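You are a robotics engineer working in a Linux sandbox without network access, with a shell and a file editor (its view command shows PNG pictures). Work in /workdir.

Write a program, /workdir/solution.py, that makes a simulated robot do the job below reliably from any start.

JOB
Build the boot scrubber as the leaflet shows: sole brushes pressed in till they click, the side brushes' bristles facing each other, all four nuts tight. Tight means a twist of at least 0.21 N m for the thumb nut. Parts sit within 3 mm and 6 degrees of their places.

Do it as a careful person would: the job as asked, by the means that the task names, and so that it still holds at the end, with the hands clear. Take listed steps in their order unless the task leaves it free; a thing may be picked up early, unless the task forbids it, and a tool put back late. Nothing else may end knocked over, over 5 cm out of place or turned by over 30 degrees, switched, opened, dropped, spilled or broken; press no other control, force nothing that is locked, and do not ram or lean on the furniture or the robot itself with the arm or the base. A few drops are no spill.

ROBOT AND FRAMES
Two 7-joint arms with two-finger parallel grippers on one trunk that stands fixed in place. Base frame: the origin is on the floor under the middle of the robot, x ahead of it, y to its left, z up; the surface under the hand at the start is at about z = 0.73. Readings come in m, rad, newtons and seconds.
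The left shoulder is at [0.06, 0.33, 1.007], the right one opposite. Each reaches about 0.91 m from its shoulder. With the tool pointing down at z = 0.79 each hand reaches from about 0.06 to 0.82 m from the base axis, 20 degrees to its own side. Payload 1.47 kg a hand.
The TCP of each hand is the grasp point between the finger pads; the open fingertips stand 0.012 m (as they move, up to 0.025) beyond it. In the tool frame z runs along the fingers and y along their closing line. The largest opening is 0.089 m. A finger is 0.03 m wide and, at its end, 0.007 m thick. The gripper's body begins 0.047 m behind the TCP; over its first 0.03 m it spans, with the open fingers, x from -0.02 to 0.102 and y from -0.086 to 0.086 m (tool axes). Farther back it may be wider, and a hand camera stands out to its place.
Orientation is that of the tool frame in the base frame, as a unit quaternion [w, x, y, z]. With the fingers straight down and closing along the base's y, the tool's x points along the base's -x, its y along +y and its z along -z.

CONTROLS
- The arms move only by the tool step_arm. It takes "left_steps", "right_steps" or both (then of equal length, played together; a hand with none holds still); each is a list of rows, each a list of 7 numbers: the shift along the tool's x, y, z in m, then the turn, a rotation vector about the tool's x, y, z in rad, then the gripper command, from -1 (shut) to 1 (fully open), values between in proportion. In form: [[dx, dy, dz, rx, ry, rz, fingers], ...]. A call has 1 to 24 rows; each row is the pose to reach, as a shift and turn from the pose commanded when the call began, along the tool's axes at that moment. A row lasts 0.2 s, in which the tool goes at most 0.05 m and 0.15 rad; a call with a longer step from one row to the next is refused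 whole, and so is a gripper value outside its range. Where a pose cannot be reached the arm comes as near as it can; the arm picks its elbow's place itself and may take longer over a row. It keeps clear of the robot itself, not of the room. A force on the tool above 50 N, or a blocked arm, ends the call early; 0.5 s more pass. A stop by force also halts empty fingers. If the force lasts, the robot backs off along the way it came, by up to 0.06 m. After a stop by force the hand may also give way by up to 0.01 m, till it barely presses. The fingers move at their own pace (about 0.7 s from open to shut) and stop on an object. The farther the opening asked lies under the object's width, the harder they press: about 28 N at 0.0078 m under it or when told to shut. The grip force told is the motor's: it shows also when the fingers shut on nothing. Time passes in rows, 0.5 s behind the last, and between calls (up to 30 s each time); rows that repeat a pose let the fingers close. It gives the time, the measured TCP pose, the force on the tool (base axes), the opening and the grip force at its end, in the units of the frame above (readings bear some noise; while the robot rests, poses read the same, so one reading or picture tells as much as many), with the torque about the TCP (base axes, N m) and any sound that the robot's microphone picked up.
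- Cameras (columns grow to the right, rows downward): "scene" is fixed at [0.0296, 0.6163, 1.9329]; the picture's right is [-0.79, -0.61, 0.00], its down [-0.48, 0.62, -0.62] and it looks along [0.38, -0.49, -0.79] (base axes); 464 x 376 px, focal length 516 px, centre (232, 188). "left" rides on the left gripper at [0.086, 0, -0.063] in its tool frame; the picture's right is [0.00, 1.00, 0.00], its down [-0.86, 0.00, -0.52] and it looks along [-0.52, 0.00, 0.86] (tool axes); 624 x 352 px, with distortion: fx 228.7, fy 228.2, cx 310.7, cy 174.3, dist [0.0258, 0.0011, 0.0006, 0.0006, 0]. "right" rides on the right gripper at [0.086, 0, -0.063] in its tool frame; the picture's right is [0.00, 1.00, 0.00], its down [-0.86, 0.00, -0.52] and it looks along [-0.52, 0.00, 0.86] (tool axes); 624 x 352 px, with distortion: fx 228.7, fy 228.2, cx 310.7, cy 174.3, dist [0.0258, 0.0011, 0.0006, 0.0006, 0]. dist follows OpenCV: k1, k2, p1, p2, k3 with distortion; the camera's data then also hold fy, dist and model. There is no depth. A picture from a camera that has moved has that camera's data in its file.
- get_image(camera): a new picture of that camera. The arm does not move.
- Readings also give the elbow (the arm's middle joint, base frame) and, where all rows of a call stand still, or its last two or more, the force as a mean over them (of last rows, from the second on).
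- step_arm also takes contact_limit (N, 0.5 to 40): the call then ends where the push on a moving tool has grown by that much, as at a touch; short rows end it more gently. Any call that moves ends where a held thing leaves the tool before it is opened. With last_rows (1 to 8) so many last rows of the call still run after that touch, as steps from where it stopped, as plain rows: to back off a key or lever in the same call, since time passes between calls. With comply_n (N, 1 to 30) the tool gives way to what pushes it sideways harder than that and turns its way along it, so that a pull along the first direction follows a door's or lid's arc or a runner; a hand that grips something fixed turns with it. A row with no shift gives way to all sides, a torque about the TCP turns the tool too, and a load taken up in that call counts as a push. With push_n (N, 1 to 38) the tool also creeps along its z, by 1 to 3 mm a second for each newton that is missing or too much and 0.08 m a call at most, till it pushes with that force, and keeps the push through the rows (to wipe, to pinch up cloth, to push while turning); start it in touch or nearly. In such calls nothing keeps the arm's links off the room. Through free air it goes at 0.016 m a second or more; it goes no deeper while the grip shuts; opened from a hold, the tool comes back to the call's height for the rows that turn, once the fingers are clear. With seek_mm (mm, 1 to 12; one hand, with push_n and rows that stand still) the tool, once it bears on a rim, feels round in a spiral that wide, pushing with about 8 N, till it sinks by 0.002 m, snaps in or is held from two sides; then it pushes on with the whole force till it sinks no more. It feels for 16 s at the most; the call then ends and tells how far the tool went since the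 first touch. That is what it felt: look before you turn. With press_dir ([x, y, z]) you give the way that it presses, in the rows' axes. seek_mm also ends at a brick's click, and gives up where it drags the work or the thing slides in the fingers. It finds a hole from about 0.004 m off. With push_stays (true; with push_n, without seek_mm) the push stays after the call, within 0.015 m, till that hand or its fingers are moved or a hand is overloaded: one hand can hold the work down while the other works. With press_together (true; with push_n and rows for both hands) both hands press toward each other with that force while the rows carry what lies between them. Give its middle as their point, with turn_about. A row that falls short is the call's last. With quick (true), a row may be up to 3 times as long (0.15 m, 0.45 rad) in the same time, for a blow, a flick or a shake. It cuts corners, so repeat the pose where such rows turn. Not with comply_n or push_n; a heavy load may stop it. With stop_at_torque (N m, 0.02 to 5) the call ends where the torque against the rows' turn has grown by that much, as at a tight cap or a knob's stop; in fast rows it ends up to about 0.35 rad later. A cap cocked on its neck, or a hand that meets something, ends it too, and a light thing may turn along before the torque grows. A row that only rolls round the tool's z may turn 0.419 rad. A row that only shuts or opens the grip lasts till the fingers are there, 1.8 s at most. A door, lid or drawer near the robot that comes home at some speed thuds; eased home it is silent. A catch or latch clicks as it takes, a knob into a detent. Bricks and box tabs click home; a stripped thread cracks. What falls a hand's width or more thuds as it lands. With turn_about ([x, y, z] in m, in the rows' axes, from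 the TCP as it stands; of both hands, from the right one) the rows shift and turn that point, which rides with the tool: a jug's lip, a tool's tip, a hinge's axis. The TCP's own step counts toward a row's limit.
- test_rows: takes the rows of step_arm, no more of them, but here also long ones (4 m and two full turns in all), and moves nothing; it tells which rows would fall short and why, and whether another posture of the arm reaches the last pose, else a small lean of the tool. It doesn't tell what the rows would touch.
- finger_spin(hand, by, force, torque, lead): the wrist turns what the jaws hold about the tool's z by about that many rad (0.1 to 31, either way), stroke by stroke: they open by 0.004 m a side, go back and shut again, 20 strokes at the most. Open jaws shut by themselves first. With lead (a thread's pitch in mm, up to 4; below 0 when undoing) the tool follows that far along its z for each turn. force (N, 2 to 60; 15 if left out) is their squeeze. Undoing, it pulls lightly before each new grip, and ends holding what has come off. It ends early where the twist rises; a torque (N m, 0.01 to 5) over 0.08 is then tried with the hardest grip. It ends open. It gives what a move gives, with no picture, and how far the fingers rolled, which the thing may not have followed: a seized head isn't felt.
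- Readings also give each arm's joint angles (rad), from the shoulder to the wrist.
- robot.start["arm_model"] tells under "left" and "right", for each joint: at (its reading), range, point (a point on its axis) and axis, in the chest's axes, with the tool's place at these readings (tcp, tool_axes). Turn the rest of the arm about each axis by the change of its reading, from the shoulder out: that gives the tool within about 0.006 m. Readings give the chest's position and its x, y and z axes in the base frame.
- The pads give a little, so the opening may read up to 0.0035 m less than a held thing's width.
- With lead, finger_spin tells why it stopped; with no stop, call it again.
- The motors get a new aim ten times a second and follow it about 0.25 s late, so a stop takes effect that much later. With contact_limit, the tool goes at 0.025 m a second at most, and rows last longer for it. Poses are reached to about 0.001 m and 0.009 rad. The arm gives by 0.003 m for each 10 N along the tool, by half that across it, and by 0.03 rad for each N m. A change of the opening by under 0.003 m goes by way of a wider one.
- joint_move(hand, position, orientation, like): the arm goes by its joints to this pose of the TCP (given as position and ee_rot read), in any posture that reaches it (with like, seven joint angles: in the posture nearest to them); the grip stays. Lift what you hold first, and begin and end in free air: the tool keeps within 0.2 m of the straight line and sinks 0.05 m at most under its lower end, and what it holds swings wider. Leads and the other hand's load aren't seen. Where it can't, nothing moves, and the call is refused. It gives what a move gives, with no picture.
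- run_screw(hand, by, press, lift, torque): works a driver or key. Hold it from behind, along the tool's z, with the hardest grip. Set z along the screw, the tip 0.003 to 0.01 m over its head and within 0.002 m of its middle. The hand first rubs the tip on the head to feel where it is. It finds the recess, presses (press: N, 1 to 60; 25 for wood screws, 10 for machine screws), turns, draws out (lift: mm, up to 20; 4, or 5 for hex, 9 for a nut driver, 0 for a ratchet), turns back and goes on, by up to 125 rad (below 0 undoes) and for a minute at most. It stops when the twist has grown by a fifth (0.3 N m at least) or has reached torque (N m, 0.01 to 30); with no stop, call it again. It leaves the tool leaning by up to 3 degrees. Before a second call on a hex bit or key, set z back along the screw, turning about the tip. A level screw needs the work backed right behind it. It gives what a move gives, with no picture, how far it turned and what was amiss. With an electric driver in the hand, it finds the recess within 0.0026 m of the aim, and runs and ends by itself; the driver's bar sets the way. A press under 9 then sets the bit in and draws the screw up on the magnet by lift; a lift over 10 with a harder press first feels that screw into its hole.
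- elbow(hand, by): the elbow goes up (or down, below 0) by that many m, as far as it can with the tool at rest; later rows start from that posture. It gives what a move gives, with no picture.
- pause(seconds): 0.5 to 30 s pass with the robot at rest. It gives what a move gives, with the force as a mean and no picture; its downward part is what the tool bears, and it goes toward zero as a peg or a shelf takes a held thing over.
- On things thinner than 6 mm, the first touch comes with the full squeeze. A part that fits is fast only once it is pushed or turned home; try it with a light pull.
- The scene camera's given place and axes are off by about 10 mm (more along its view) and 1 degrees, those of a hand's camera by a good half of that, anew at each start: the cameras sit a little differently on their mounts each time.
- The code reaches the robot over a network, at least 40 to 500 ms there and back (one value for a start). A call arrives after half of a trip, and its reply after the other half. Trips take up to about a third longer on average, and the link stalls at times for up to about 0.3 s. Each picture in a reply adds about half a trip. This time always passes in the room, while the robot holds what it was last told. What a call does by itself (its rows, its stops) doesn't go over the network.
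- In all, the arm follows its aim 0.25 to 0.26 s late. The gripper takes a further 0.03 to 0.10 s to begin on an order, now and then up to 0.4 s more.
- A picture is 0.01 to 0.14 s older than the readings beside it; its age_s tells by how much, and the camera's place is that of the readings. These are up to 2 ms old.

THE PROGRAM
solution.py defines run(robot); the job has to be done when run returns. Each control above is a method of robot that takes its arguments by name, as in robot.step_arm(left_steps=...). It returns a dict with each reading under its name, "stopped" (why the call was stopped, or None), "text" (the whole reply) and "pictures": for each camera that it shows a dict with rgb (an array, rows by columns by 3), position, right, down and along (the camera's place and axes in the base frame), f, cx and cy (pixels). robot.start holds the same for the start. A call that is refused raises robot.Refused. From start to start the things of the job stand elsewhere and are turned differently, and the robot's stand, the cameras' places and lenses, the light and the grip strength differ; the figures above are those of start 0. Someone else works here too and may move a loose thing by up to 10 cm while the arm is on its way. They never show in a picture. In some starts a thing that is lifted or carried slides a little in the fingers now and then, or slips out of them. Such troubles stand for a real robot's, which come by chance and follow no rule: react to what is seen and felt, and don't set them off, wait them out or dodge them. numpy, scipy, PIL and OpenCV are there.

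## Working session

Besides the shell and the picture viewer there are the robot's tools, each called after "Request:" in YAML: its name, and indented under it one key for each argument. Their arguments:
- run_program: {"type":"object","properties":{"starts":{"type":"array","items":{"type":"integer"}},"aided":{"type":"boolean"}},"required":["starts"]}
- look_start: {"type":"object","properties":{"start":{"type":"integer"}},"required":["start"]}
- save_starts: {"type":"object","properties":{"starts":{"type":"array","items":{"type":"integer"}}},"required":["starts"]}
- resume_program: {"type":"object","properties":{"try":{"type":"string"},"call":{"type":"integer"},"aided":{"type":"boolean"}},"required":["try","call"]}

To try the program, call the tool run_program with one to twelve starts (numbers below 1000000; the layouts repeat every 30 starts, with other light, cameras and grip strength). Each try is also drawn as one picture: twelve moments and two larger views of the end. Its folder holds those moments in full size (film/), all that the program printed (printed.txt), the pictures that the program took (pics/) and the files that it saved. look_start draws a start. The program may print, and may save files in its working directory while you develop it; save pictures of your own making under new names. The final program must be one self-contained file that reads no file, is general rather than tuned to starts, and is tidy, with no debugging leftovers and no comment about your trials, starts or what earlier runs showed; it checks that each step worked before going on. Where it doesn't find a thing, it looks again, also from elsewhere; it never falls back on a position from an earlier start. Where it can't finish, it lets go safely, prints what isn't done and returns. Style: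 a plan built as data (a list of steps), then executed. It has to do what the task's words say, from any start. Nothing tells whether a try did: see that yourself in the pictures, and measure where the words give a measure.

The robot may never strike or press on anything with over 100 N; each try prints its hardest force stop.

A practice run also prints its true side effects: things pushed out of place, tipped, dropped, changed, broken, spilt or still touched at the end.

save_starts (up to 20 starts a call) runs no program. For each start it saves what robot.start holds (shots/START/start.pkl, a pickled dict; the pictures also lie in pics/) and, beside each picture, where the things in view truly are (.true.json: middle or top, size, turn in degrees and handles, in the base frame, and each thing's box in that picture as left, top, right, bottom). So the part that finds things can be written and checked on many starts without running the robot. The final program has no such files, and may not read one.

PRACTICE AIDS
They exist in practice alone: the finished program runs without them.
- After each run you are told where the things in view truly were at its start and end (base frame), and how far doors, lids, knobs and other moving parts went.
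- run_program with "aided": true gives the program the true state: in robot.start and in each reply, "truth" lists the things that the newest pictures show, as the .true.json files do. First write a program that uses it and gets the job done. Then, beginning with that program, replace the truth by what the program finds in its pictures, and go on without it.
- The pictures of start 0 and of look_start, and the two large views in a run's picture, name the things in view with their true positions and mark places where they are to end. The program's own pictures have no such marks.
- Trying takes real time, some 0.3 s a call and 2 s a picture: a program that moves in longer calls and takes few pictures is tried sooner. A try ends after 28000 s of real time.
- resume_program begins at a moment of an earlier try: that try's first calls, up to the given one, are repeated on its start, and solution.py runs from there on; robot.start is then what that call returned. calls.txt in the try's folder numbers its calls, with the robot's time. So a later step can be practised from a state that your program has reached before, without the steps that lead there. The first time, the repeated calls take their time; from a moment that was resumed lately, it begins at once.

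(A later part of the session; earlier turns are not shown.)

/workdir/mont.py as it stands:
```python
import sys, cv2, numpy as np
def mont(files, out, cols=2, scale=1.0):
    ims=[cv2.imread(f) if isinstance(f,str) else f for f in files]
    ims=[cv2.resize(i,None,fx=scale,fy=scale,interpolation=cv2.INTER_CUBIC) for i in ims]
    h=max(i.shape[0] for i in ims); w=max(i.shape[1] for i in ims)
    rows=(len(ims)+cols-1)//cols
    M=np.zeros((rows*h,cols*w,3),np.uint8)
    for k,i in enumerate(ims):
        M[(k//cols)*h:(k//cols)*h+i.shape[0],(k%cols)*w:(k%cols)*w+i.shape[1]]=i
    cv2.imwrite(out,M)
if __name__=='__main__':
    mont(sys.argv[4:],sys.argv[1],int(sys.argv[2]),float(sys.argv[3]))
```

Request:
run_program:
  starts: [0,17,8]
  aided: true

```text
start 0: the program ran to its end; ended at 104 s after 80 calls; force stops 0; side effects: none; picture: runs/005_start0/film.png
truly, at the start (base frame, m): spacer sleeve middle [0.369, 0.091, 0.764], turned -116.0 degrees; spacer sleeve middle [0.36, 0.04, 0.764], turned 126.0 degrees; spacer sleeve middle [0.7, 0.249, 0.764], turned 79.0 degrees; spacer sleeve middle [0.581, 0.184, 0.764], turned 35.0 degrees; side brush middle [0.598, -0.285, 0.762], turned 0.0 degrees; mud bar middle [0.46, -0.305, 0.766], turned -90.0 degrees; side brush middle [0.748, -0.34, 0.755], turned 173.0 degrees; mud bar middle [0.53, -0.305, 0.766], turned -90.0 degrees; sole brush middle [0.48, 0.275, 0.762], turned -90.0 degrees; sole brush middle [0.565, 0.275, 0.762], turned -90.0 degrees; sole brush middle [0.65, 0.275, 0.762], turned -90.0 degrees; thumb nut middle [0.394, -0.468, 0.738], turned 166.0 degrees; thumb nut middle [0.466, -0.165, 0.75], turned -122.0 degrees; thumb nut middle [0.415, -0.191, 0.75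], turned 0.0 degrees; thumb nut middle [0.407, -0.35, 0.75], turned 51.0 degrees; boot scrubber base middle [0.565, -0.005, 0.796], turned -90.0 degrees
truly, at the end (base frame, m): spacer sleeve middle [0.369, 0.091, 0.764], turned -116.0 degrees; spacer sleeve middle [0.36, 0.04, 0.764], turned 126.0 degrees; spacer sleeve middle [0.7, 0.249, 0.764], turned 79.0 degrees; spacer sleeve middle [0.581, 0.184, 0.764], turned 35.0 degrees; side brush middle [0.598, -0.285, 0.762], turned 0.0 degrees; mud bar middle [0.46, -0.305, 0.766], turned -90.0 degrees; side brush middle [0.748, -0.34, 0.755], turned 173.0 degrees; mud bar middle [0.53, -0.305, 0.766], turned -90.0 degrees; sole brush middle [0.48, 0.275, 0.762], turned -90.0 degrees; sole brush middle [0.565, 0.275, 0.762], turned -90.0 degrees; sole brush middle [0.65, 0.275, 0.762], turned -90.0 degrees; thumb nut middle [0.394, -0.468, 0.738], turned 166.0 degrees; thumb nut middle [0.466, -0.165, 0.75], turned -122.0 degrees; thumb nut middle [0.415, -0.191, 0.75], turned 0.0 degrees; thumb nut middle [0.407, -0.35, 0.75], turned 51.0 degrees; blue work board middle [0.53, -0.005, 0.743], turned -90.0 degrees
0.4] gap=0.0885 q=[ 0.932  0.183 -0.627  2.564  0.881 -0.066 -0.555] stop=None pics=[]
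go left n=8 wall=2.3 clk=73.8 p=[0.3287 0.0919 0.8328] err=[-2.1  0.8 -0.5] rerr=[-0.0005  0.0047  0.0035] F=[-0.1  1.   0.4] gap=0.0885 q=[ 2.831  0.834 -1.635  2.81   1.091  0.412  0.23 ] stop=None pics=[]
go left n=13 wall=3.6 clk=77.3 p=[0.3686 0.0996 0.836 ] err=[-0.4  0.3  0.7] rerr=[-0.     -0.0057  0.0008] F=[-0.8 -0.6  0.8] gap=0.0885 q=[ 2.538  0.19  -1.881  2.525  0.279  0.691 -1.138] stop=None pics=[]
go left n=13 wall=3.3 clk=80.8 p=[0.4893 0.274  0.8238] err=[ 1.  -1.  -1.5] rerr=[0.    0.002 0.004] F=[ 0.4 -0.2 -0.2] gap=0.0885 q=[ 2.295 -0.201 -2.168  2.358 -0.262  0.688 -2.813] stop=None pics=[]
go left n=6 wall=2.0 clk=82.8 p=[0.4519 0.1586 1.001 ] err=[ 1.9 -1.4  1. ] rerr=[ 0.002 -0.002 -0.002] F=[-0.1  0.8 -0.8] gap=0.0885 q=[ 2.428  0.326 -2.131  2.107  0.29   1.225 -2.971] stop=None pics=[]
go right n=6 wall=2.5 clk=84.8 p=[ 0.4193 -0.2208  0.9803] err=[-0.7 -0.8  0.3] rerr=[-0.002  0.004 -0.002] F=[ 0.4 -0.3 -0.1] gap=0.0888 q=[-1.763  0.574  2.222  2.304 -0.471  1.253 -2.435] stop=None pics=[]
go left n=3 wall=1.3 clk=86.0 p=[0.4224 0.0474 1.0007] err=[ 2.4 -2.6  0.7] rerr=[0.002 0.002 0.   ] F=[ 0.9 -0.3  0.1] gap=0.0885 q=[ 2.391  0.241 -1.831  1.995  0.246  1.222 -2.674] stop=None pics=[]
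go right n=1 wall=0.9 clk=86.8 p=[ 0.4195 -0.2005  0.9808] err=[-0.5 -0.5  0.8] rerr=[-0.     0.004 -0.004] F=[ 0.6  1.4 -0.8] gap=0.0888 q=[-1.714  0.539  2.215  2.285 -0.449  1.239 -2.405] stop=None pics=[]
go left n=11 wall=2.7 clk=89.7 p=[0.42   0.0849 1.0003] err=[ 0.  -0.1  0.3] rerr=[ 0.0014 -0.0015  0.0058] F=[ 0.   0.1 -0.6] gap=0.0885 q=[ 2.227  0.63  -1.908  2.054  0.602  1.363 -1.527] stop=None pics=[]
go left n=11 wall=3.2 clk=92.5 p=[0.4196 0.1198 1.0008] err=[-0.4 -0.2  0.8] rerr=[-0.0039  0.0023 -0.0006] F=[0.  0.2 1.2] gap=0.0885 q=[ 2.058  0.939 -1.986  2.082  0.833  1.567 -0.302] stop=None pics=[]
go left n=14 wall=3.3 clk=95.9 p=[4.002e-01 9.000e-04 9.908e-01] err=[0.2 0.9 0.8] rerr=[0.0002 0.0018 0.0032] F=[-0.1 -0.1  0.3] gap=0.0885 q=[ 2.117  1.    -1.993  2.314  1.553  1.665  1.283] stop=None pics=[]
grip 0.0 0.0443 0.2 [ 0.3 -0.3 -0.1] 97.4
go right n=13 wall=3.1 clk=100.9 p=[ 0.4196 -0.2404  0.98  ] err=[-0.4 -0.4  0. ] rerr=[ 0.0014 -0.0014  0.0049] F=[-0.2  0.1  0.5] gap=0.0443 q=[-2.093  0.464  2.436  2.339 -0.318  1.183 -1.054] stop=None pics=[]
grip -1.0 0.0 20.4 [-0.2  1.  -0.9] 102.3
grip 1.0 0.0889 0.0 [-0.2  0.3 -0.3] 104.0

start 17: the program ran to its end; ended at 40 s after 28 calls; force stops 0; side effects: pressed on wall cable with the arm or base; picture: runs/005_start17/film.png
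truly, at the start (base frame, m): spacer sleeve middle [0.287, 0.16, 0.752], turned -43.0 degrees; spacer sleeve middle [0.352, 0.114, 0.764], turned -10.0 degrees; spacer sleeve middle [0.386, 0.233, 0.764], turned -80.0 degrees; spacer sleeve middle [0.468, 0.168, 0.764], turned 43.0 degrees; side brush middle [0.539, -0.328, 0.762], turned -8.0 degrees; mud bar middle [0.41, -0.305, 0.766], turned -90.0 degrees; side brush middle [0.699, -0.3, 0.758], turned 66.0 degrees; mud bar middle [0.48, -0.305, 0.766], turned -90.0 degrees; sole brush middle [0.43, 0.275, 0.762], turned -90.0 degrees; sole brush middle [0.581, 0.233, 0.762], turned -2.0 degrees; sole brush middle [0.568, 0.168, 0.762], turned 7.0 degrees; thumb nut middle [0.406, -0.413, 0.75], turned 171.0 degrees; thumb nut middle [0.289, -0.252, 0.741], turned 168.0 degrees; thumb nut middle [0.291, -0.181, 0.744], turned -86.0 degrees; thumb nut middle [0.409, -0.473, 0.738], turned 99.0 degrees; boot scrubber base middle [0.515, -0.005, 0.796], turned -90.0 degrees
truly, at the end (base frame, m): spacer sleeve middle [0.287, 0.16, 0.752], turned -43.0 degrees; spacer sleeve middle [0.352, 0.114, 0.764], turned -10.0 degrees; spacer sleeve middle [0.386, 0.233, 0.764], turned -80.0 degrees; spacer sleeve middle [0.468, 0.168, 0.764], turned 43.0 degrees; side brush middle [0.539, -0.328, 0.762], turned -8.0 degrees; mud bar middle [0.41, -0.305, 0.766], turned -90.0 degrees; side brush middle [0.699, -0.3, 0.758], turned 66.0 degrees; mud bar middle [0.48, -0.305, 0.766], turned -90.0 degrees; sole brush middle [0.43, 0.275, 0.762], turned -90.0 degrees; sole brush middle [0.581, 0.233, 0.762], turned -2.0 degrees; sole brush middle [0.568, 0.168, 0.762], turned 7.0 degrees; thumb nut middle [0.406, -0.413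, 0.75], turned 171.0 degrees; thumb nut middle [0.289, -0.252, 0.741], turned 168.0 degrees; thumb nut middle [0.291, -0.181, 0.744], turned -86.0 degrees; thumb nut middle [0.409, -0.473, 0.738], turned 99.0 degrees; blue work board middle [0.48, -0.005, 0.743], turned -90.0 degrees
-0.876, 1.18, 0.508]
right_elbow: [0.0793, -0.5622, 1.193]
right joints allow a turn about the tool's z of: [4.014, -3.84]
the right forearm leant on something, up to 51 N
chest position: [0.0, 0.0005, 1.007]
chest axes: [[1.0, 0.0, 0.0], [0.0, 1.0, -0.0004], [0.0, 0.0004, 1.0]]
hardest press of base, trunk or arm so far: 70 N
stops so far: 4
stopped in row 1 (right hand): the arm was blocked (forearm on something outside); the commanded pose is now the measured one
go right n=7 wall=1.6 clk=31.9 p=[ 0.295  -0.2029  0.8596] err=[ 42.6 -21.8  62.3] rerr=[-0.17    0.4593  0.6379] F=[-0.9  0.6 -0.9] gap=0.0888 q=[ 1.463 -0.981 -0.998  2.833 -0.887  1.157  0.534] stop=stopped in row 2 (right hand): the arm was blocked (forearm on something outside); the commanded pose is now the measured one pics=[]
clock: 31.9
left_position: [0.3995, 0.4206, 1.0291]
left_ee_rot: [0.0, 0.0, 1.0, 0.0]
left_contact_force: [-0.2, -0.4, 0.3]
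left_ft_torque: [0.02, -0.03, 0.0]
left_finger_gap: 0.0888
left_grip_force: 0.1
left_joint angles: [0.588, -0.581, -0.668, 2.264, -0.356, 1.367, -3.063]
left_elbow: [-0.028, 0.431, 1.277]
right_position: [0.295, -0.2029, 0.8596]
right_ee_rot: [0.003, 0.947, 0.322, 0.011]
right_contact_force: [-0.9, 0.6, -0.9]
right_ft_torque: [-0.01, 0.0, -0.01]
right_finger_gap: 0.0888
right_grip_force: 0.0
right_joint angles: [1.463, -0.981, -0.998, 2.833, -0.887, 1.157, 0.534]
right_elbow: [0.0777, -0.5583, 1.196]
right joints allow a turn about the tool's z of: [4.014, -3.84]
the right forearm leant on something, up to 36 N
chest position: [-0.0001, 0.0005, 1.007]
chest axes: [[1.0, -0.0001, 0.0001], [0.0001, 1.0, -0.0004], [-0.0001, 0.0004, 1.0]]
hardest press of base, trunk or arm so far: 70 N
stops so far: 5
stopped in row 2 (right hand): the arm was blocked (forearm on something outside); the commanded pose is now the measured one
go right n=6 wall=2.0 clk=34.2 p=[ 0.2889 -0.1809  0.8099] err=[-0.3  0.1  0.1] rerr=[ 0.0022 -0.004   0.0023] F=[ 0.1 -0.2  0.3] gap=0.0888 q=[ 1.604 -0.667 -1.185  2.805 -0.757  0.881  1.101] stop=None pics=[]
go right n=9 wall=2.4 clk=37.2 p=[ 0.2859 -0.1738  0.8098] err=[-1.  -0.1  0.5] rerr=[ 0.0042 -0.0048 -0.0005] F=[ 0.3 -0.3 -0.3] gap=0.0888 q=[ 1.36  -0.515 -0.887  2.89  -0.639  0.693  2.115] stop=None pics=[]
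go right n=5 wall=2.0 clk=39.3 p=[ 0.2899 -0.1724  0.8095] err=[-1.1  0.3  0.2] rerr=[ 0.0014 -0.0042  0.0004] F=[1.1 0.3 0.2] gap=0.0888 q=[ 1.283 -0.454 -0.794  2.885 -0.541  0.654  2.553] stop=None pics=[]

start 8: the program ran to its end; ended at 23 s after 14 calls; force stops 0; side effects: none; picture: runs/005_start8/film.png
truly, at the start (base frame, m): spacer sleeve middle [0.352, -0.176, 0.764], turned -44.0 degrees; spacer sleeve middle [0.406, 0.059, 0.764], turned -55.0 degrees; spacer sleeve middle [0.379, 0.017, 0.764], turned 81.0 degrees; spacer sleeve middle [0.333, 0.165, 0.752], turned -63.0 degrees; side brush middle [0.598, -0.435, 0.762], turned 0.0 degrees; mud bar middle [0.46, -0.455, 0.766], turned -90.0 degrees; side brush middle [0.736, -0.468, 0.759], turned -51.0 degrees; mud bar middle [0.53, -0.455, 0.766], turned -90.0 degrees; sole brush middle [0.48, 0.125, 0.762], turned -90.0 degrees; sole brush middle [0.565, 0.125, 0.762], turned -90.0 degrees; sole brush middle [0.564, 0.023, 0.762], turned 169.0 degrees; thumb nut middle [0.387, -0.102, 0.75], turned 86.0 degrees; thumb nut middle [0.334, -0.525, 0.744], turned -98.0 degrees; thumb nut middle [0.471, -0.347, 0.75], turned 80.0 degrees; thumb nut middle [0.416, -0.559, 0.75], turned -128.0 degrees; boot scrubber base middle [0.565, -0.155, 0.796], turned -90.0 degrees
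truly, at the end (base frame, m): spacer sleeve middle [0.352, -0.176, 0.764], turned -44.0 degrees; spacer sleeve middle [0.406, 0.059, 0.764], turned -55.0 degrees; spacer sleeve middle [0.379, 0.017, 0.764], turned 81.0 degrees; spacer sleeve middle [0.333, 0.165, 0.752], turned -63.0 degrees; side brush middle [0.598, -0.435, 0.762], turned 0.0 degrees; mud bar middle [0.46, -0.455, 0.766], turned -90.0 degrees; side brush middle [0.736, -0.468, 0.759], turned -51.0 degrees; mud bar middle [0.53, -0.455, 0.766], turned -90.0 degrees; sole brush middle [0.48, 0.125, 0.762], turned -90.0 degrees; sole brush middle [0.565, 0.125, 0.762], turned -90.0 degrees; sole brush middle [0.564, 0.023, 0.762], turned 169.0 degrees; thumb nut middle [0.387, -0.102, 0.75], turned 86.0 degrees; thumb nut middle [0.334, -0.525, 0.744], turned -98.0 degrees; thumb nut middle [0.471, -0.347, 0.75], turned 80.0 degrees; thumb nut middle [0.416, -0.559, 0.75], turned -128.0 degrees; blue work board middle [0.53, -0.155, 0.743], turned -90.0 degrees
<class 'list'> [{'name': 'spacer sleeve', 'centre': [0.352, -0.176, 0.764], 'size': [0.02, 0.02, 0.045], 'yaw': -44.0, 'tilt': 0, 'foot_top_z': [0.742, 0.787]}, {'name': 'spacer sleeve', 'centre': [0.406, 0.059, 0.764], 'size': [0.02, 0.02, 0.045], 'yaw': -55.0, 'tilt': 0, 'foot_top_z': [0.742, 0.787]}, {'name': '
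go left n=11 wall=3.6 clk=3.7 p=[0.4006 0.4182 1.0298] err=[ 0.6 -1.8 -0.2] rerr=[0. 0. 0.] F=[0.1 0.2 0.3] gap=0.0889 q=[ 0.588 -0.576 -0.665  2.262 -0.351  1.365 -3.06 ] stop=None pics=[]
go right n=3 wall=1.3 clk=5.1 p=[ 0.3719 -0.3307  0.9795] err=[-0.1  1.1 -0.5] rerr=[0.    0.002 0.   ] F=[ 0.  -1.1 -0.4] gap=0.0889 q=[ 0.969 -0.819 -0.764  2.478 -0.543  1.358 -2.625] stop=None pics=[]
go right n=13 wall=4.0 clk=8.6 p=[ 0.3331 -0.534   0.809 ] err=[-0.9 -0.7 -0.3] rerr=[ 0.0057  0.     -0.0022] F=[-0.7  0.7 -0.1] gap=0.0889 q=[ 0.616 -0.407 -1.332  2.662 -0.641  0.689 -1.742] stop=None pics=[]
go right n=7 wall=2.6 clk=11.3 p=[ 0.3273 -0.5308  0.8094] err=[-0.5 -0.2  0.1] rerr=[ 0.0007 -0.0019 -0.0051] F=[ 0.  -0.8  0.1] gap=0.0889 q=[ 0.424 -0.304 -1.134  2.702 -0.476  0.625 -1.031] stop=None pics=[]
go right n=8 wall=2.7 clk=14.2 p=[ 0.295  -0.525   0.7971] err=[-0.4  0.1 -0.2] rerr=[-0.0019  0.0008 -0.0021] F=[ 0.  -0.3 -0.2] gap=0.0889 q=[ 0.087 -0.496 -1.299  3.077 -0.438  0.024 -0.784] stop=None pics=[]
go right n=6 wall=2.1 clk=16.7 p=[ 0.3323 -0.5244  0.8098] err=[ 0.1  0.6 -0. ] rerr=[-0.0018  0.      0.0025] F=[ 1.4 -0.3 -0.2] gap=0.0889 q=[ 0.222 -0.138 -0.834  2.642 -0.251  0.689 -0.403] stop=None pics=[]
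go right n=9 wall=3.2 clk=19.8 p=[ 0.3301 -0.5176  0.8098] err=[0.2 0.1 0.5] rerr=[-0.001  -0.0017 -0.0005] F=[-0.2 -0.1  0.2] gap=0.0889 q=[ 0.091 -0.215 -0.738  2.737 -0.265  0.578  0.646] stop=None pics=[]
go right n=5 wall=1.8 clk=22.1 p=[ 0.3339 -0.5164  0.8093] err=[-0.1  0.3 -0. ] rerr=[-0.0014 -0.0014  0.0004] F=[ 0.7  0.4 -0.9] gap=0.0889 q=[ 0.017 -0.19  -0.648  2.731 -0.213  0.571  1.126] stop=None pics=[]
```

```bash
cd /workdir; grep -E "^go|leant" runs/005_start17/printed.txt | cut -c1-260; grep "^go right" runs/005_start0/printed.txt | cut -c1-200
```

```text
go left n=7 wall=2.2 clk=2.1 p=[0.3992 0.4197 1.0293] err=[-0.8 -0.3 -0.7] rerr=[-0.004 -0.002  0.   ] F=[ 0.5 -0.1  0. ] gap=0.0888 q=[ 0.588 -0.586 -0.67   2.267 -0.354  1.367 -3.061] stop=None pics=[]
go right n=3 wall=1.4 clk=3.5 p=[ 0.4087 -0.2173  0.9805] err=[-0.2 -0.3  0.5] rerr=[0.    0.002 0.   ] F=[-0.4  0.5  0.1] gap=0.0888 q=[ 1.34  -0.586 -0.867  2.334 -0.461  1.25  -2.423] stop=None pics=[]
go right n=13 wall=3.5 clk=6.8 p=[ 0.2886 -0.2603  0.8059] err=[-0.4  0.  -0.4] rerr=[-0.0014  0.0042 -0.0022] F=[ 0.2 -0.5 -0.6] gap=0.0888 q=[ 0.768 -0.578 -0.618  3.014 -0.52   0.689 -0.92 ] stop=None pics=[]
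go right n=7 wall=2.6 clk=9.3 p=[ 0.2832 -0.2578  0.8061] err=[ 0.4 -0.2 -0.2] rerr=[-0.0037 -0.0014 -0.0006] F=[0.6 0.4 0. ] gap=0.0888 q=[ 0.639 -0.569 -0.438  3.042 -0.389  0.661 -0.164] stop=None pics=[]
go right n=8 wall=2.2 clk=11.5 p=[ 0.2841 -0.2625  0.8048] err=[ 33.7 -10.4  10.5] rerr=[-0.1893  0.4791  0.7134] F=[ 0.2 -0.8  0. ] gap=0.0888 q=[ 1.178 -0.915 -1.117  2.974 -1.019  1.002  0.269] stop=stopped in row 1 (right hand): the arm was blocked (forear
the right forearm leant on something, up to 28 N
go right n=7 wall=2.5 clk=14.0 p=[ 0.2873 -0.2511  0.8069] err=[0.1 0.9 0.1] rerr=[-0.0037  0.      0.0046] F=[ 0.5 -0.1 -0.3] gap=0.0888 q=[ 1.241 -0.738 -1.091  2.896 -0.794  0.937  0.89 ] stop=None pics=[]
go right n=9 wall=3.2 clk=17.0 p=[ 0.2843 -0.2444  0.8064] err=[-0.6  0.3  0.1] rerr=[ 0.      0.     -0.0005] F=[-0.8 -0.4  0.5] gap=0.0888 q=[ 0.997 -0.648 -0.817  2.997 -0.698  0.754  1.901] stop=None pics=[]
go right n=5 wall=1.8 clk=19.1 p=[ 0.2887 -0.2436  0.8064] err=[-0.3  0.1  0.1] rerr=[-0.      0.0028  0.0004] F=[ 0.6  0.  -0.3] gap=0.0888 q=[ 0.927 -0.585 -0.723  2.99  -0.597  0.705  2.337] stop=None pics=[]
go right n=5 wall=2.5 clk=21.2 p=[ 0.2892 -0.2417  0.9791] err=[ 0.2  2.  -0.9] rerr=[0.     0.     0.0033] F=[-0.4  0.4  0.8] gap=0.0888 q=[ 0.972 -0.941 -0.457  2.656 -0.37   1.386  2.327] stop=None pics=[]
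go right n=13 wall=5.5 clk=25.8 p=[ 0.2913 -0.2185  0.8986] err=[ 1.3 -2.   3.9] rerr=[-0.01   -0.     -0.0496] F=[-0.4  0.2 -0.1] gap=0.0888 q=[ 1.311 -0.976 -0.801  2.791 -0.686  1.246  1.096] stop=stopped in row 13 (right hand): the arm was blocked (forearm
the right forearm leant on something, up to 71 N
go right n=13 wall=5.1 clk=29.3 p=[ 0.2953 -0.2053  0.8604] err=[  4.3 -16.   51.1] rerr=[-0.0044 -0.0073 -0.8946] F=[ 0.3 -0.1  0.5] gap=0.0888 q=[ 1.471 -0.988 -1.011  2.819 -0.878  1.182  0.503] stop=stopped in row 7 (right hand): the arm was blocked (forea
the right forearm leant on something, up to 62 N
go right n=3 wall=1.4 clk=30.6 p=[ 0.2956 -0.2057  0.8605] err=[ 10.8 -19.1  51.2] rerr=[-0.0071 -0.0092 -0.069 ] F=[ 0.5 -0.6  0.8] gap=0.0888 q=[ 1.47  -0.983 -1.005  2.819 -0.876  1.18   0.508] stop=stopped in row 1 (right hand): the arm was blocked (forear
the right forearm leant on something, up to 51 N
go right n=7 wall=1.6 clk=31.9 p=[ 0.295  -0.2029  0.8596] err=[ 42.6 -21.8  62.3] rerr=[-0.17    0.4593  0.6379] F=[-0.9  0.6 -0.9] gap=0.0888 q=[ 1.463 -0.981 -0.998  2.833 -0.887  1.157  0.534] stop=stopped in row 2 (right hand): the arm was blocked (forear
the right forearm leant on something, up to 36 N
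go right n=6 wall=2.0 clk=34.2 p=[ 0.2889 -0.1809  0.8099] err=[-0.3  0.1  0.1] rerr=[ 0.0022 -0.004   0.0023] F=[ 0.1 -0.2  0.3] gap=0.0888 q=[ 1.604 -0.667 -1.185  2.805 -0.757  0.881  1.101] stop=None pics=[]
go right n=9 wall=2.4 clk=37.2 p=[ 0.2859 -0.1738  0.8098] err=[-1.  -0.1  0.5] rerr=[ 0.0042 -0.0048 -0.0005] F=[ 0.3 -0.3 -0.3] gap=0.0888 q=[ 1.36  -0.515 -0.887  2.89  -0.639  0.693  2.115] stop=None pics=[]
go right n=5 wall=2.0 clk=39.3 p=[ 0.2899 -0.1724  0.8095] err=[-1.1  0.3  0.2] rerr=[ 0.0014 -0.0042  0.0004] F=[1.1 0.3 0.2] gap=0.0888 q=[ 1.283 -0.454 -0.794  2.885 -0.541  0.654  2.553] stop=None pics=[]
go right n=7 wall=2.0 clk=4.2 p=[ 0.4955 -0.0057  0.9436] err=[-0.2 -0.7 -0.1] rerr=[-0.002  0.002  0.   ] F=[ 0.2 -0.3  0.1] gap=0.0888 q=[ 1.004  0.284 -0.407  1.775  0.124  1.108 -2.588] stop=None 
go right n=4 wall=1.4 clk=5.9 p=[ 0.5378 -0.0052  0.9067] err=[-0.3 -0.2 -0.3] rerr=[ 0.0023 -0.0009  0.0017] F=[0.3 0.  0.4] gap=0.0888 q=[ 0.759  0.668 -0.339  1.278  0.34   1.506 -2.751] stop=None 
go right n=3 wall=1.6 clk=7.3 p=[ 0.53   -0.0056  0.8732] err=[-0.6 -0.6 -0.1] rerr=[ 0.0005 -0.0028  0.0019] F=[-0.3 -0.6 -0.4] gap=0.0888 q=[ 0.677  0.869 -0.321  1.051  0.438  1.723 -2.773] stop=No
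go right n=8 wall=2.4 clk=9.7 p=[0.5454 0.0146 0.9046] err=[ 0.  -0.6  0.1] rerr=[ 0.0003 -0.0024  0.0017] F=[0.1 0.1 1.4] gap=0.0888 q=[ 1.014  0.553 -0.555  1.55   0.412  1.166 -1.993] stop=None pic
go right n=7 wall=2.2 clk=12.0 p=[0.5639 0.034  0.8921] err=[-1.1  0.8 -0.2] rerr=[ 0.0014 -0.0014  0.0006] F=[ 0.3  0.  -0.1] gap=0.0888 q=[ 1.124  0.691 -0.693  1.44   0.457  1.173 -1.208] stop=None
go right n=5 wall=1.8 clk=13.8 p=[ 0.5659 -0.0691  0.9112] err=[ 0.9 -0.3 -2. ] rerr=[-0.0011 -0.0041 -0.0018] F=[-0.1  0.5  1.1] gap=0.0888 q=[ 0.866  0.344 -0.599  1.904  0.843  0.967 -1.768] stop=N
go right n=8 wall=2.9 clk=16.3 p=[0.5786 0.0084 0.9248] err=[-0.7  0.3 -0.5] rerr=[-0.0001 -0.0064  0.0007] F=[-0.2  0.  -0.5] gap=0.0888 q=[ 1.239  0.532 -0.815  1.686  0.527  0.927 -0.497] stop=None
go right n=7 wall=2.1 clk=18.6 p=[ 0.4906 -0.0042  0.8928] err=[ 0.3  0.9 -0.5] rerr=[ 0.0019  0.0047 -0.0011] F=[ 0.  -0.5  0.3] gap=0.0888 q=[ 2.033  0.557 -1.328  2.251  0.447  0.415  0.464] stop=N
go right n=3 wall=1.5 clk=20.0 p=[ 0.5702 -0.0028  0.8946] err=[-0.1  2.3  1.3] rerr=[ 0.0009 -0.0011  0.0028] F=[-0.1  1.1 -0.9] gap=0.0888 q=[ 1.651  0.63  -1.096  2.009  0.51   0.457  0.333] stop=N
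go right n=7 wall=2.3 clk=22.3 p=[ 0.5629 -0.0024  0.9079] err=[0.2 0.5 0.9] rerr=[-0.0011 -0.0044 -0.    ] F=[ 0.9 -0.2 -0.2] gap=0.0888 q=[ 1.55   0.845 -1.192  1.62   0.539  1.094  1.068] stop=None
go right n=8 wall=2.6 clk=24.7 p=[ 0.5648 -0.043   0.8921] err=[-0.3  0.2 -0.2] rerr=[-0.0042 -0.0014  0.0004] F=[0.1 0.3 0.5] gap=0.0888 q=[ 1.401  0.841 -1.218  1.627  0.817  1.272  1.599] stop=None
go right n=3 wall=1.9 clk=26.1 p=[ 0.5069 -0.0624  0.896 ] err=[ 1.9  1.8 -1.1] rerr=[ 0.0017 -0.0021  0.0049] F=[-0.6 -0.3  1. ] gap=0.0888 q=[ 1.649  0.831 -1.347  1.791  0.649  1.276  1.689] stop=N
go right n=6 wall=2.0 clk=28.1 p=[ 0.4145 -0.2082  0.8572] err=[-0.5  0.3 -0.9] rerr=[0.0028 0.     0.0047] F=[-0.3  0.4  0.2] gap=0.0888 q=[ 2.093  0.625 -1.798  2.491  0.766  0.97   1.312] stop=None
go right n=4 wall=1.4 clk=29.8 p=[ 0.4155 -0.1603  0.79  ] err=[ 0.6 -1.4 -0.5] rerr=[ 0.0004  0.0014 -0.0026] F=[0.  0.3 0. ] gap=0.0888 q=[ 1.918  0.846 -1.365  2.339  0.735  0.939  1.593] stop=None
go right n=6 wall=2.0 clk=31.8 p=[ 0.4924 -0.3002  0.8673] err=[ 2.4  0.5 -2.1] rerr=[0.0016 0.0004 0.0018] F=[0.6 0.  0. ] gap=0.0888 q=[ 1.611  0.689 -1.555  2.272  0.611  0.965  1.241] stop=None pi
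go right n=13 wall=3.8 clk=35.2 p=[ 0.5717 -0.285   0.8655] err=[-0.4  0.  -0.9] rerr=[-0.0039 -0.0007 -0.0024] F=[-0.3  0.6  0.9] gap=0.0888 q=[ 1.155  0.211 -1.021  2.388  0.419  0.265 -0.204] stop=
go right n=13 wall=3.4 clk=38.7 p=[ 0.5973 -0.2828  0.8423] err=[-0.7  0.2 -0.2] rerr=[0.     0.     0.0006] F=[0.  0.8 1.3] gap=0.0888 q=[ 0.623  0.445 -0.59   1.916  0.318  0.873 -1.702] stop=None p
go right n=13 wall=3.4 clk=42.1 p=[ 0.596  -0.2855  0.8433] err=[ 0.  -0.5  0.8] rerr=[ 0.     0.004 -0.002] F=[-0.2 -0.3 -0.8] gap=0.0888 q=[ 0.091  0.372 -0.009  1.927  0.005  0.845 -3.061] stop=Non
go right n=5 wall=3.0 clk=45.2 p=[ 0.4627 -0.3052  0.8338] err=[-0.5 -0.2 -0.1] rerr=[-0.     0.002 -0.   ] F=[-1.  -0.6  0. ] gap=0.0888 q=[-1.478  0.602  1.566  2.409 -0.799  0.911 -2.491] stop=None
go right n=6 wall=2.0 clk=47.3 p=[ 0.4013 -0.4211  1.0284] err=[ 1.3 -1.1 -1.6] rerr=[ 0.    -0.002 -0.002] F=[ 0.7 -0.3  0.2] gap=0.0888 q=[-2.089  0.888  2.229  2.225 -0.66   1.56  -2.766] stop=None
go right n=6 wall=2.5 clk=84.8 p=[ 0.4193 -0.2208  0.9803] err=[-0.7 -0.8  0.3] rerr=[-0.002  0.004 -0.002] F=[ 0.4 -0.3 -0.1] gap=0.0888 q=[-1.763  0.574  2.222  2.304 -0.471  1.253 -2.435] stop=None
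go right n=1 wall=0.9 clk=86.8 p=[ 0.4195 -0.2005  0.9808] err=[-0.5 -0.5  0.8] rerr=[-0.     0.004 -0.004] F=[ 0.6  1.4 -0.8] gap=0.0888 q=[-1.714  0.539  2.215  2.285 -0.449  1.239 -2.405] stop=None
go right n=13 wall=3.1 clk=100.9 p=[ 0.4196 -0.2404  0.98  ] err=[-0.4 -0.4  0. ] rerr=[ 0.0014 -0.0014  0.0049] F=[-0.2  0.1  0.5] gap=0.0443 q=[-2.093  0.464  2.436  2.339 -0.318  1.183 -1.054] stop
```

View /workdir/runs/005_start17/film.png

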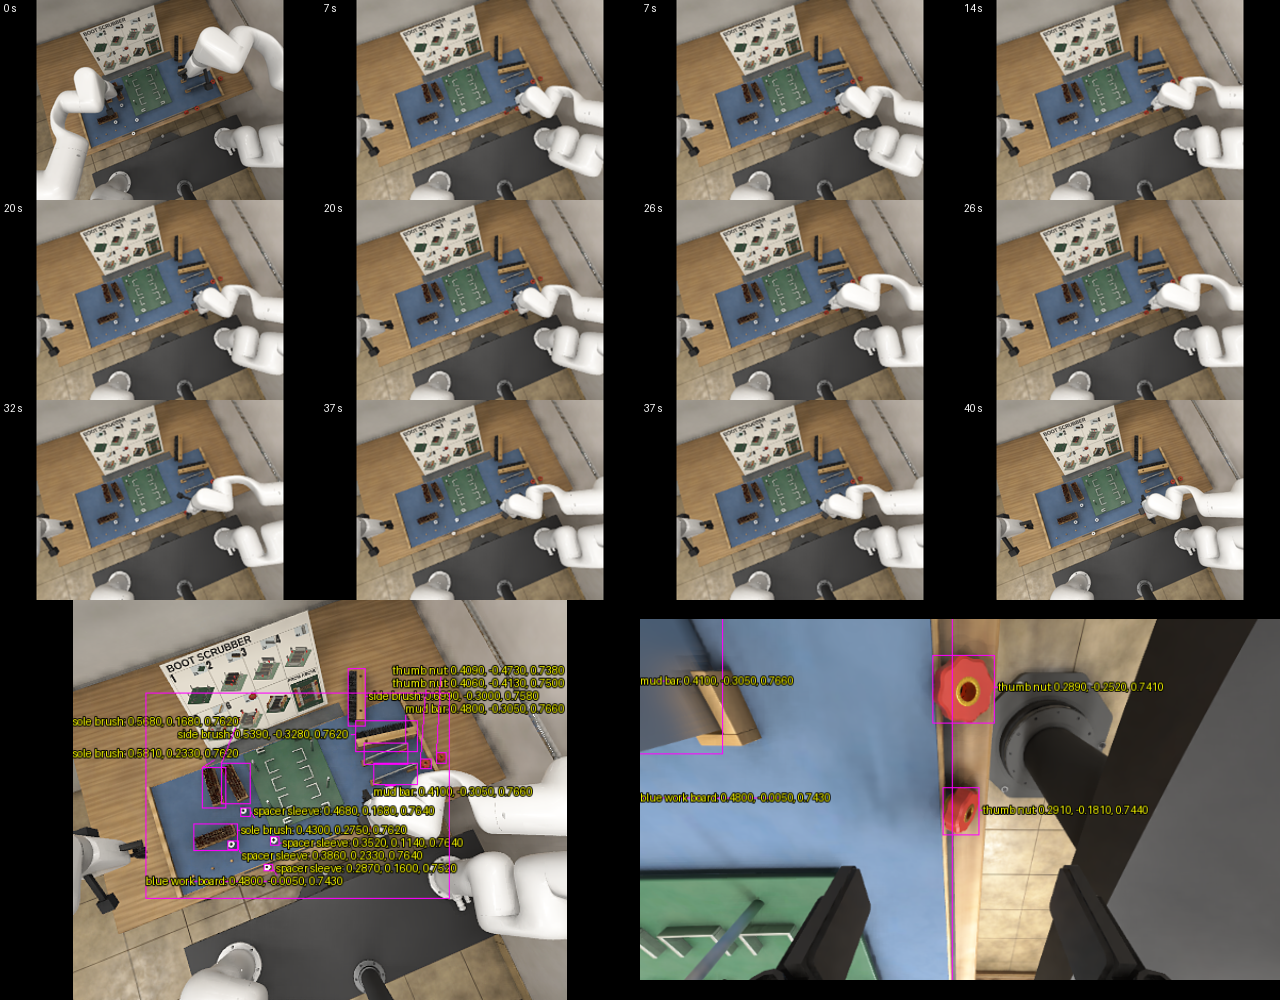

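```bash
cd /workdir; cat > show.py <<'E'
import pickle,cv2,sys
from mont import mont
def im(f): 
    i=cv2.cvtColor(pickle.load(open(f,'rb'))['pic']['rgb'],cv2.COLOR_RGB2BGR)
    return i
if __name__=='__main__':
    mont([im(f) for f in sys.argv[4:]],sys.argv[1],int(sys.argv[2]),float(sys.argv[3]))
E
R=runs/005_start0; python3 show.py v/a.png 2 1.5 $R/{nut1,bar0,side0,side1,side2,bar1}.pkl; python3 show.py v/b.png 2 1.5 $R/{sole0,sole1,sole2,sleeve0,gripA,gripE}.pkl
python3 - <<'E'
from show import *
ims=[im(f'runs/005_start8/nutT{k}.pkl')[134:214,265:355] for k in range(6)]+[im(f'runs/005_start17/nutT{k}.pkl')[134:214,265:355] for k in (0,1,3,4,5,9,10,11)]+[im('runs/005_start0/nut1.pkl')[134:214,265:355]]
mont(ims,'v/c.png',5,4)
E
```

```text
(no output)
```

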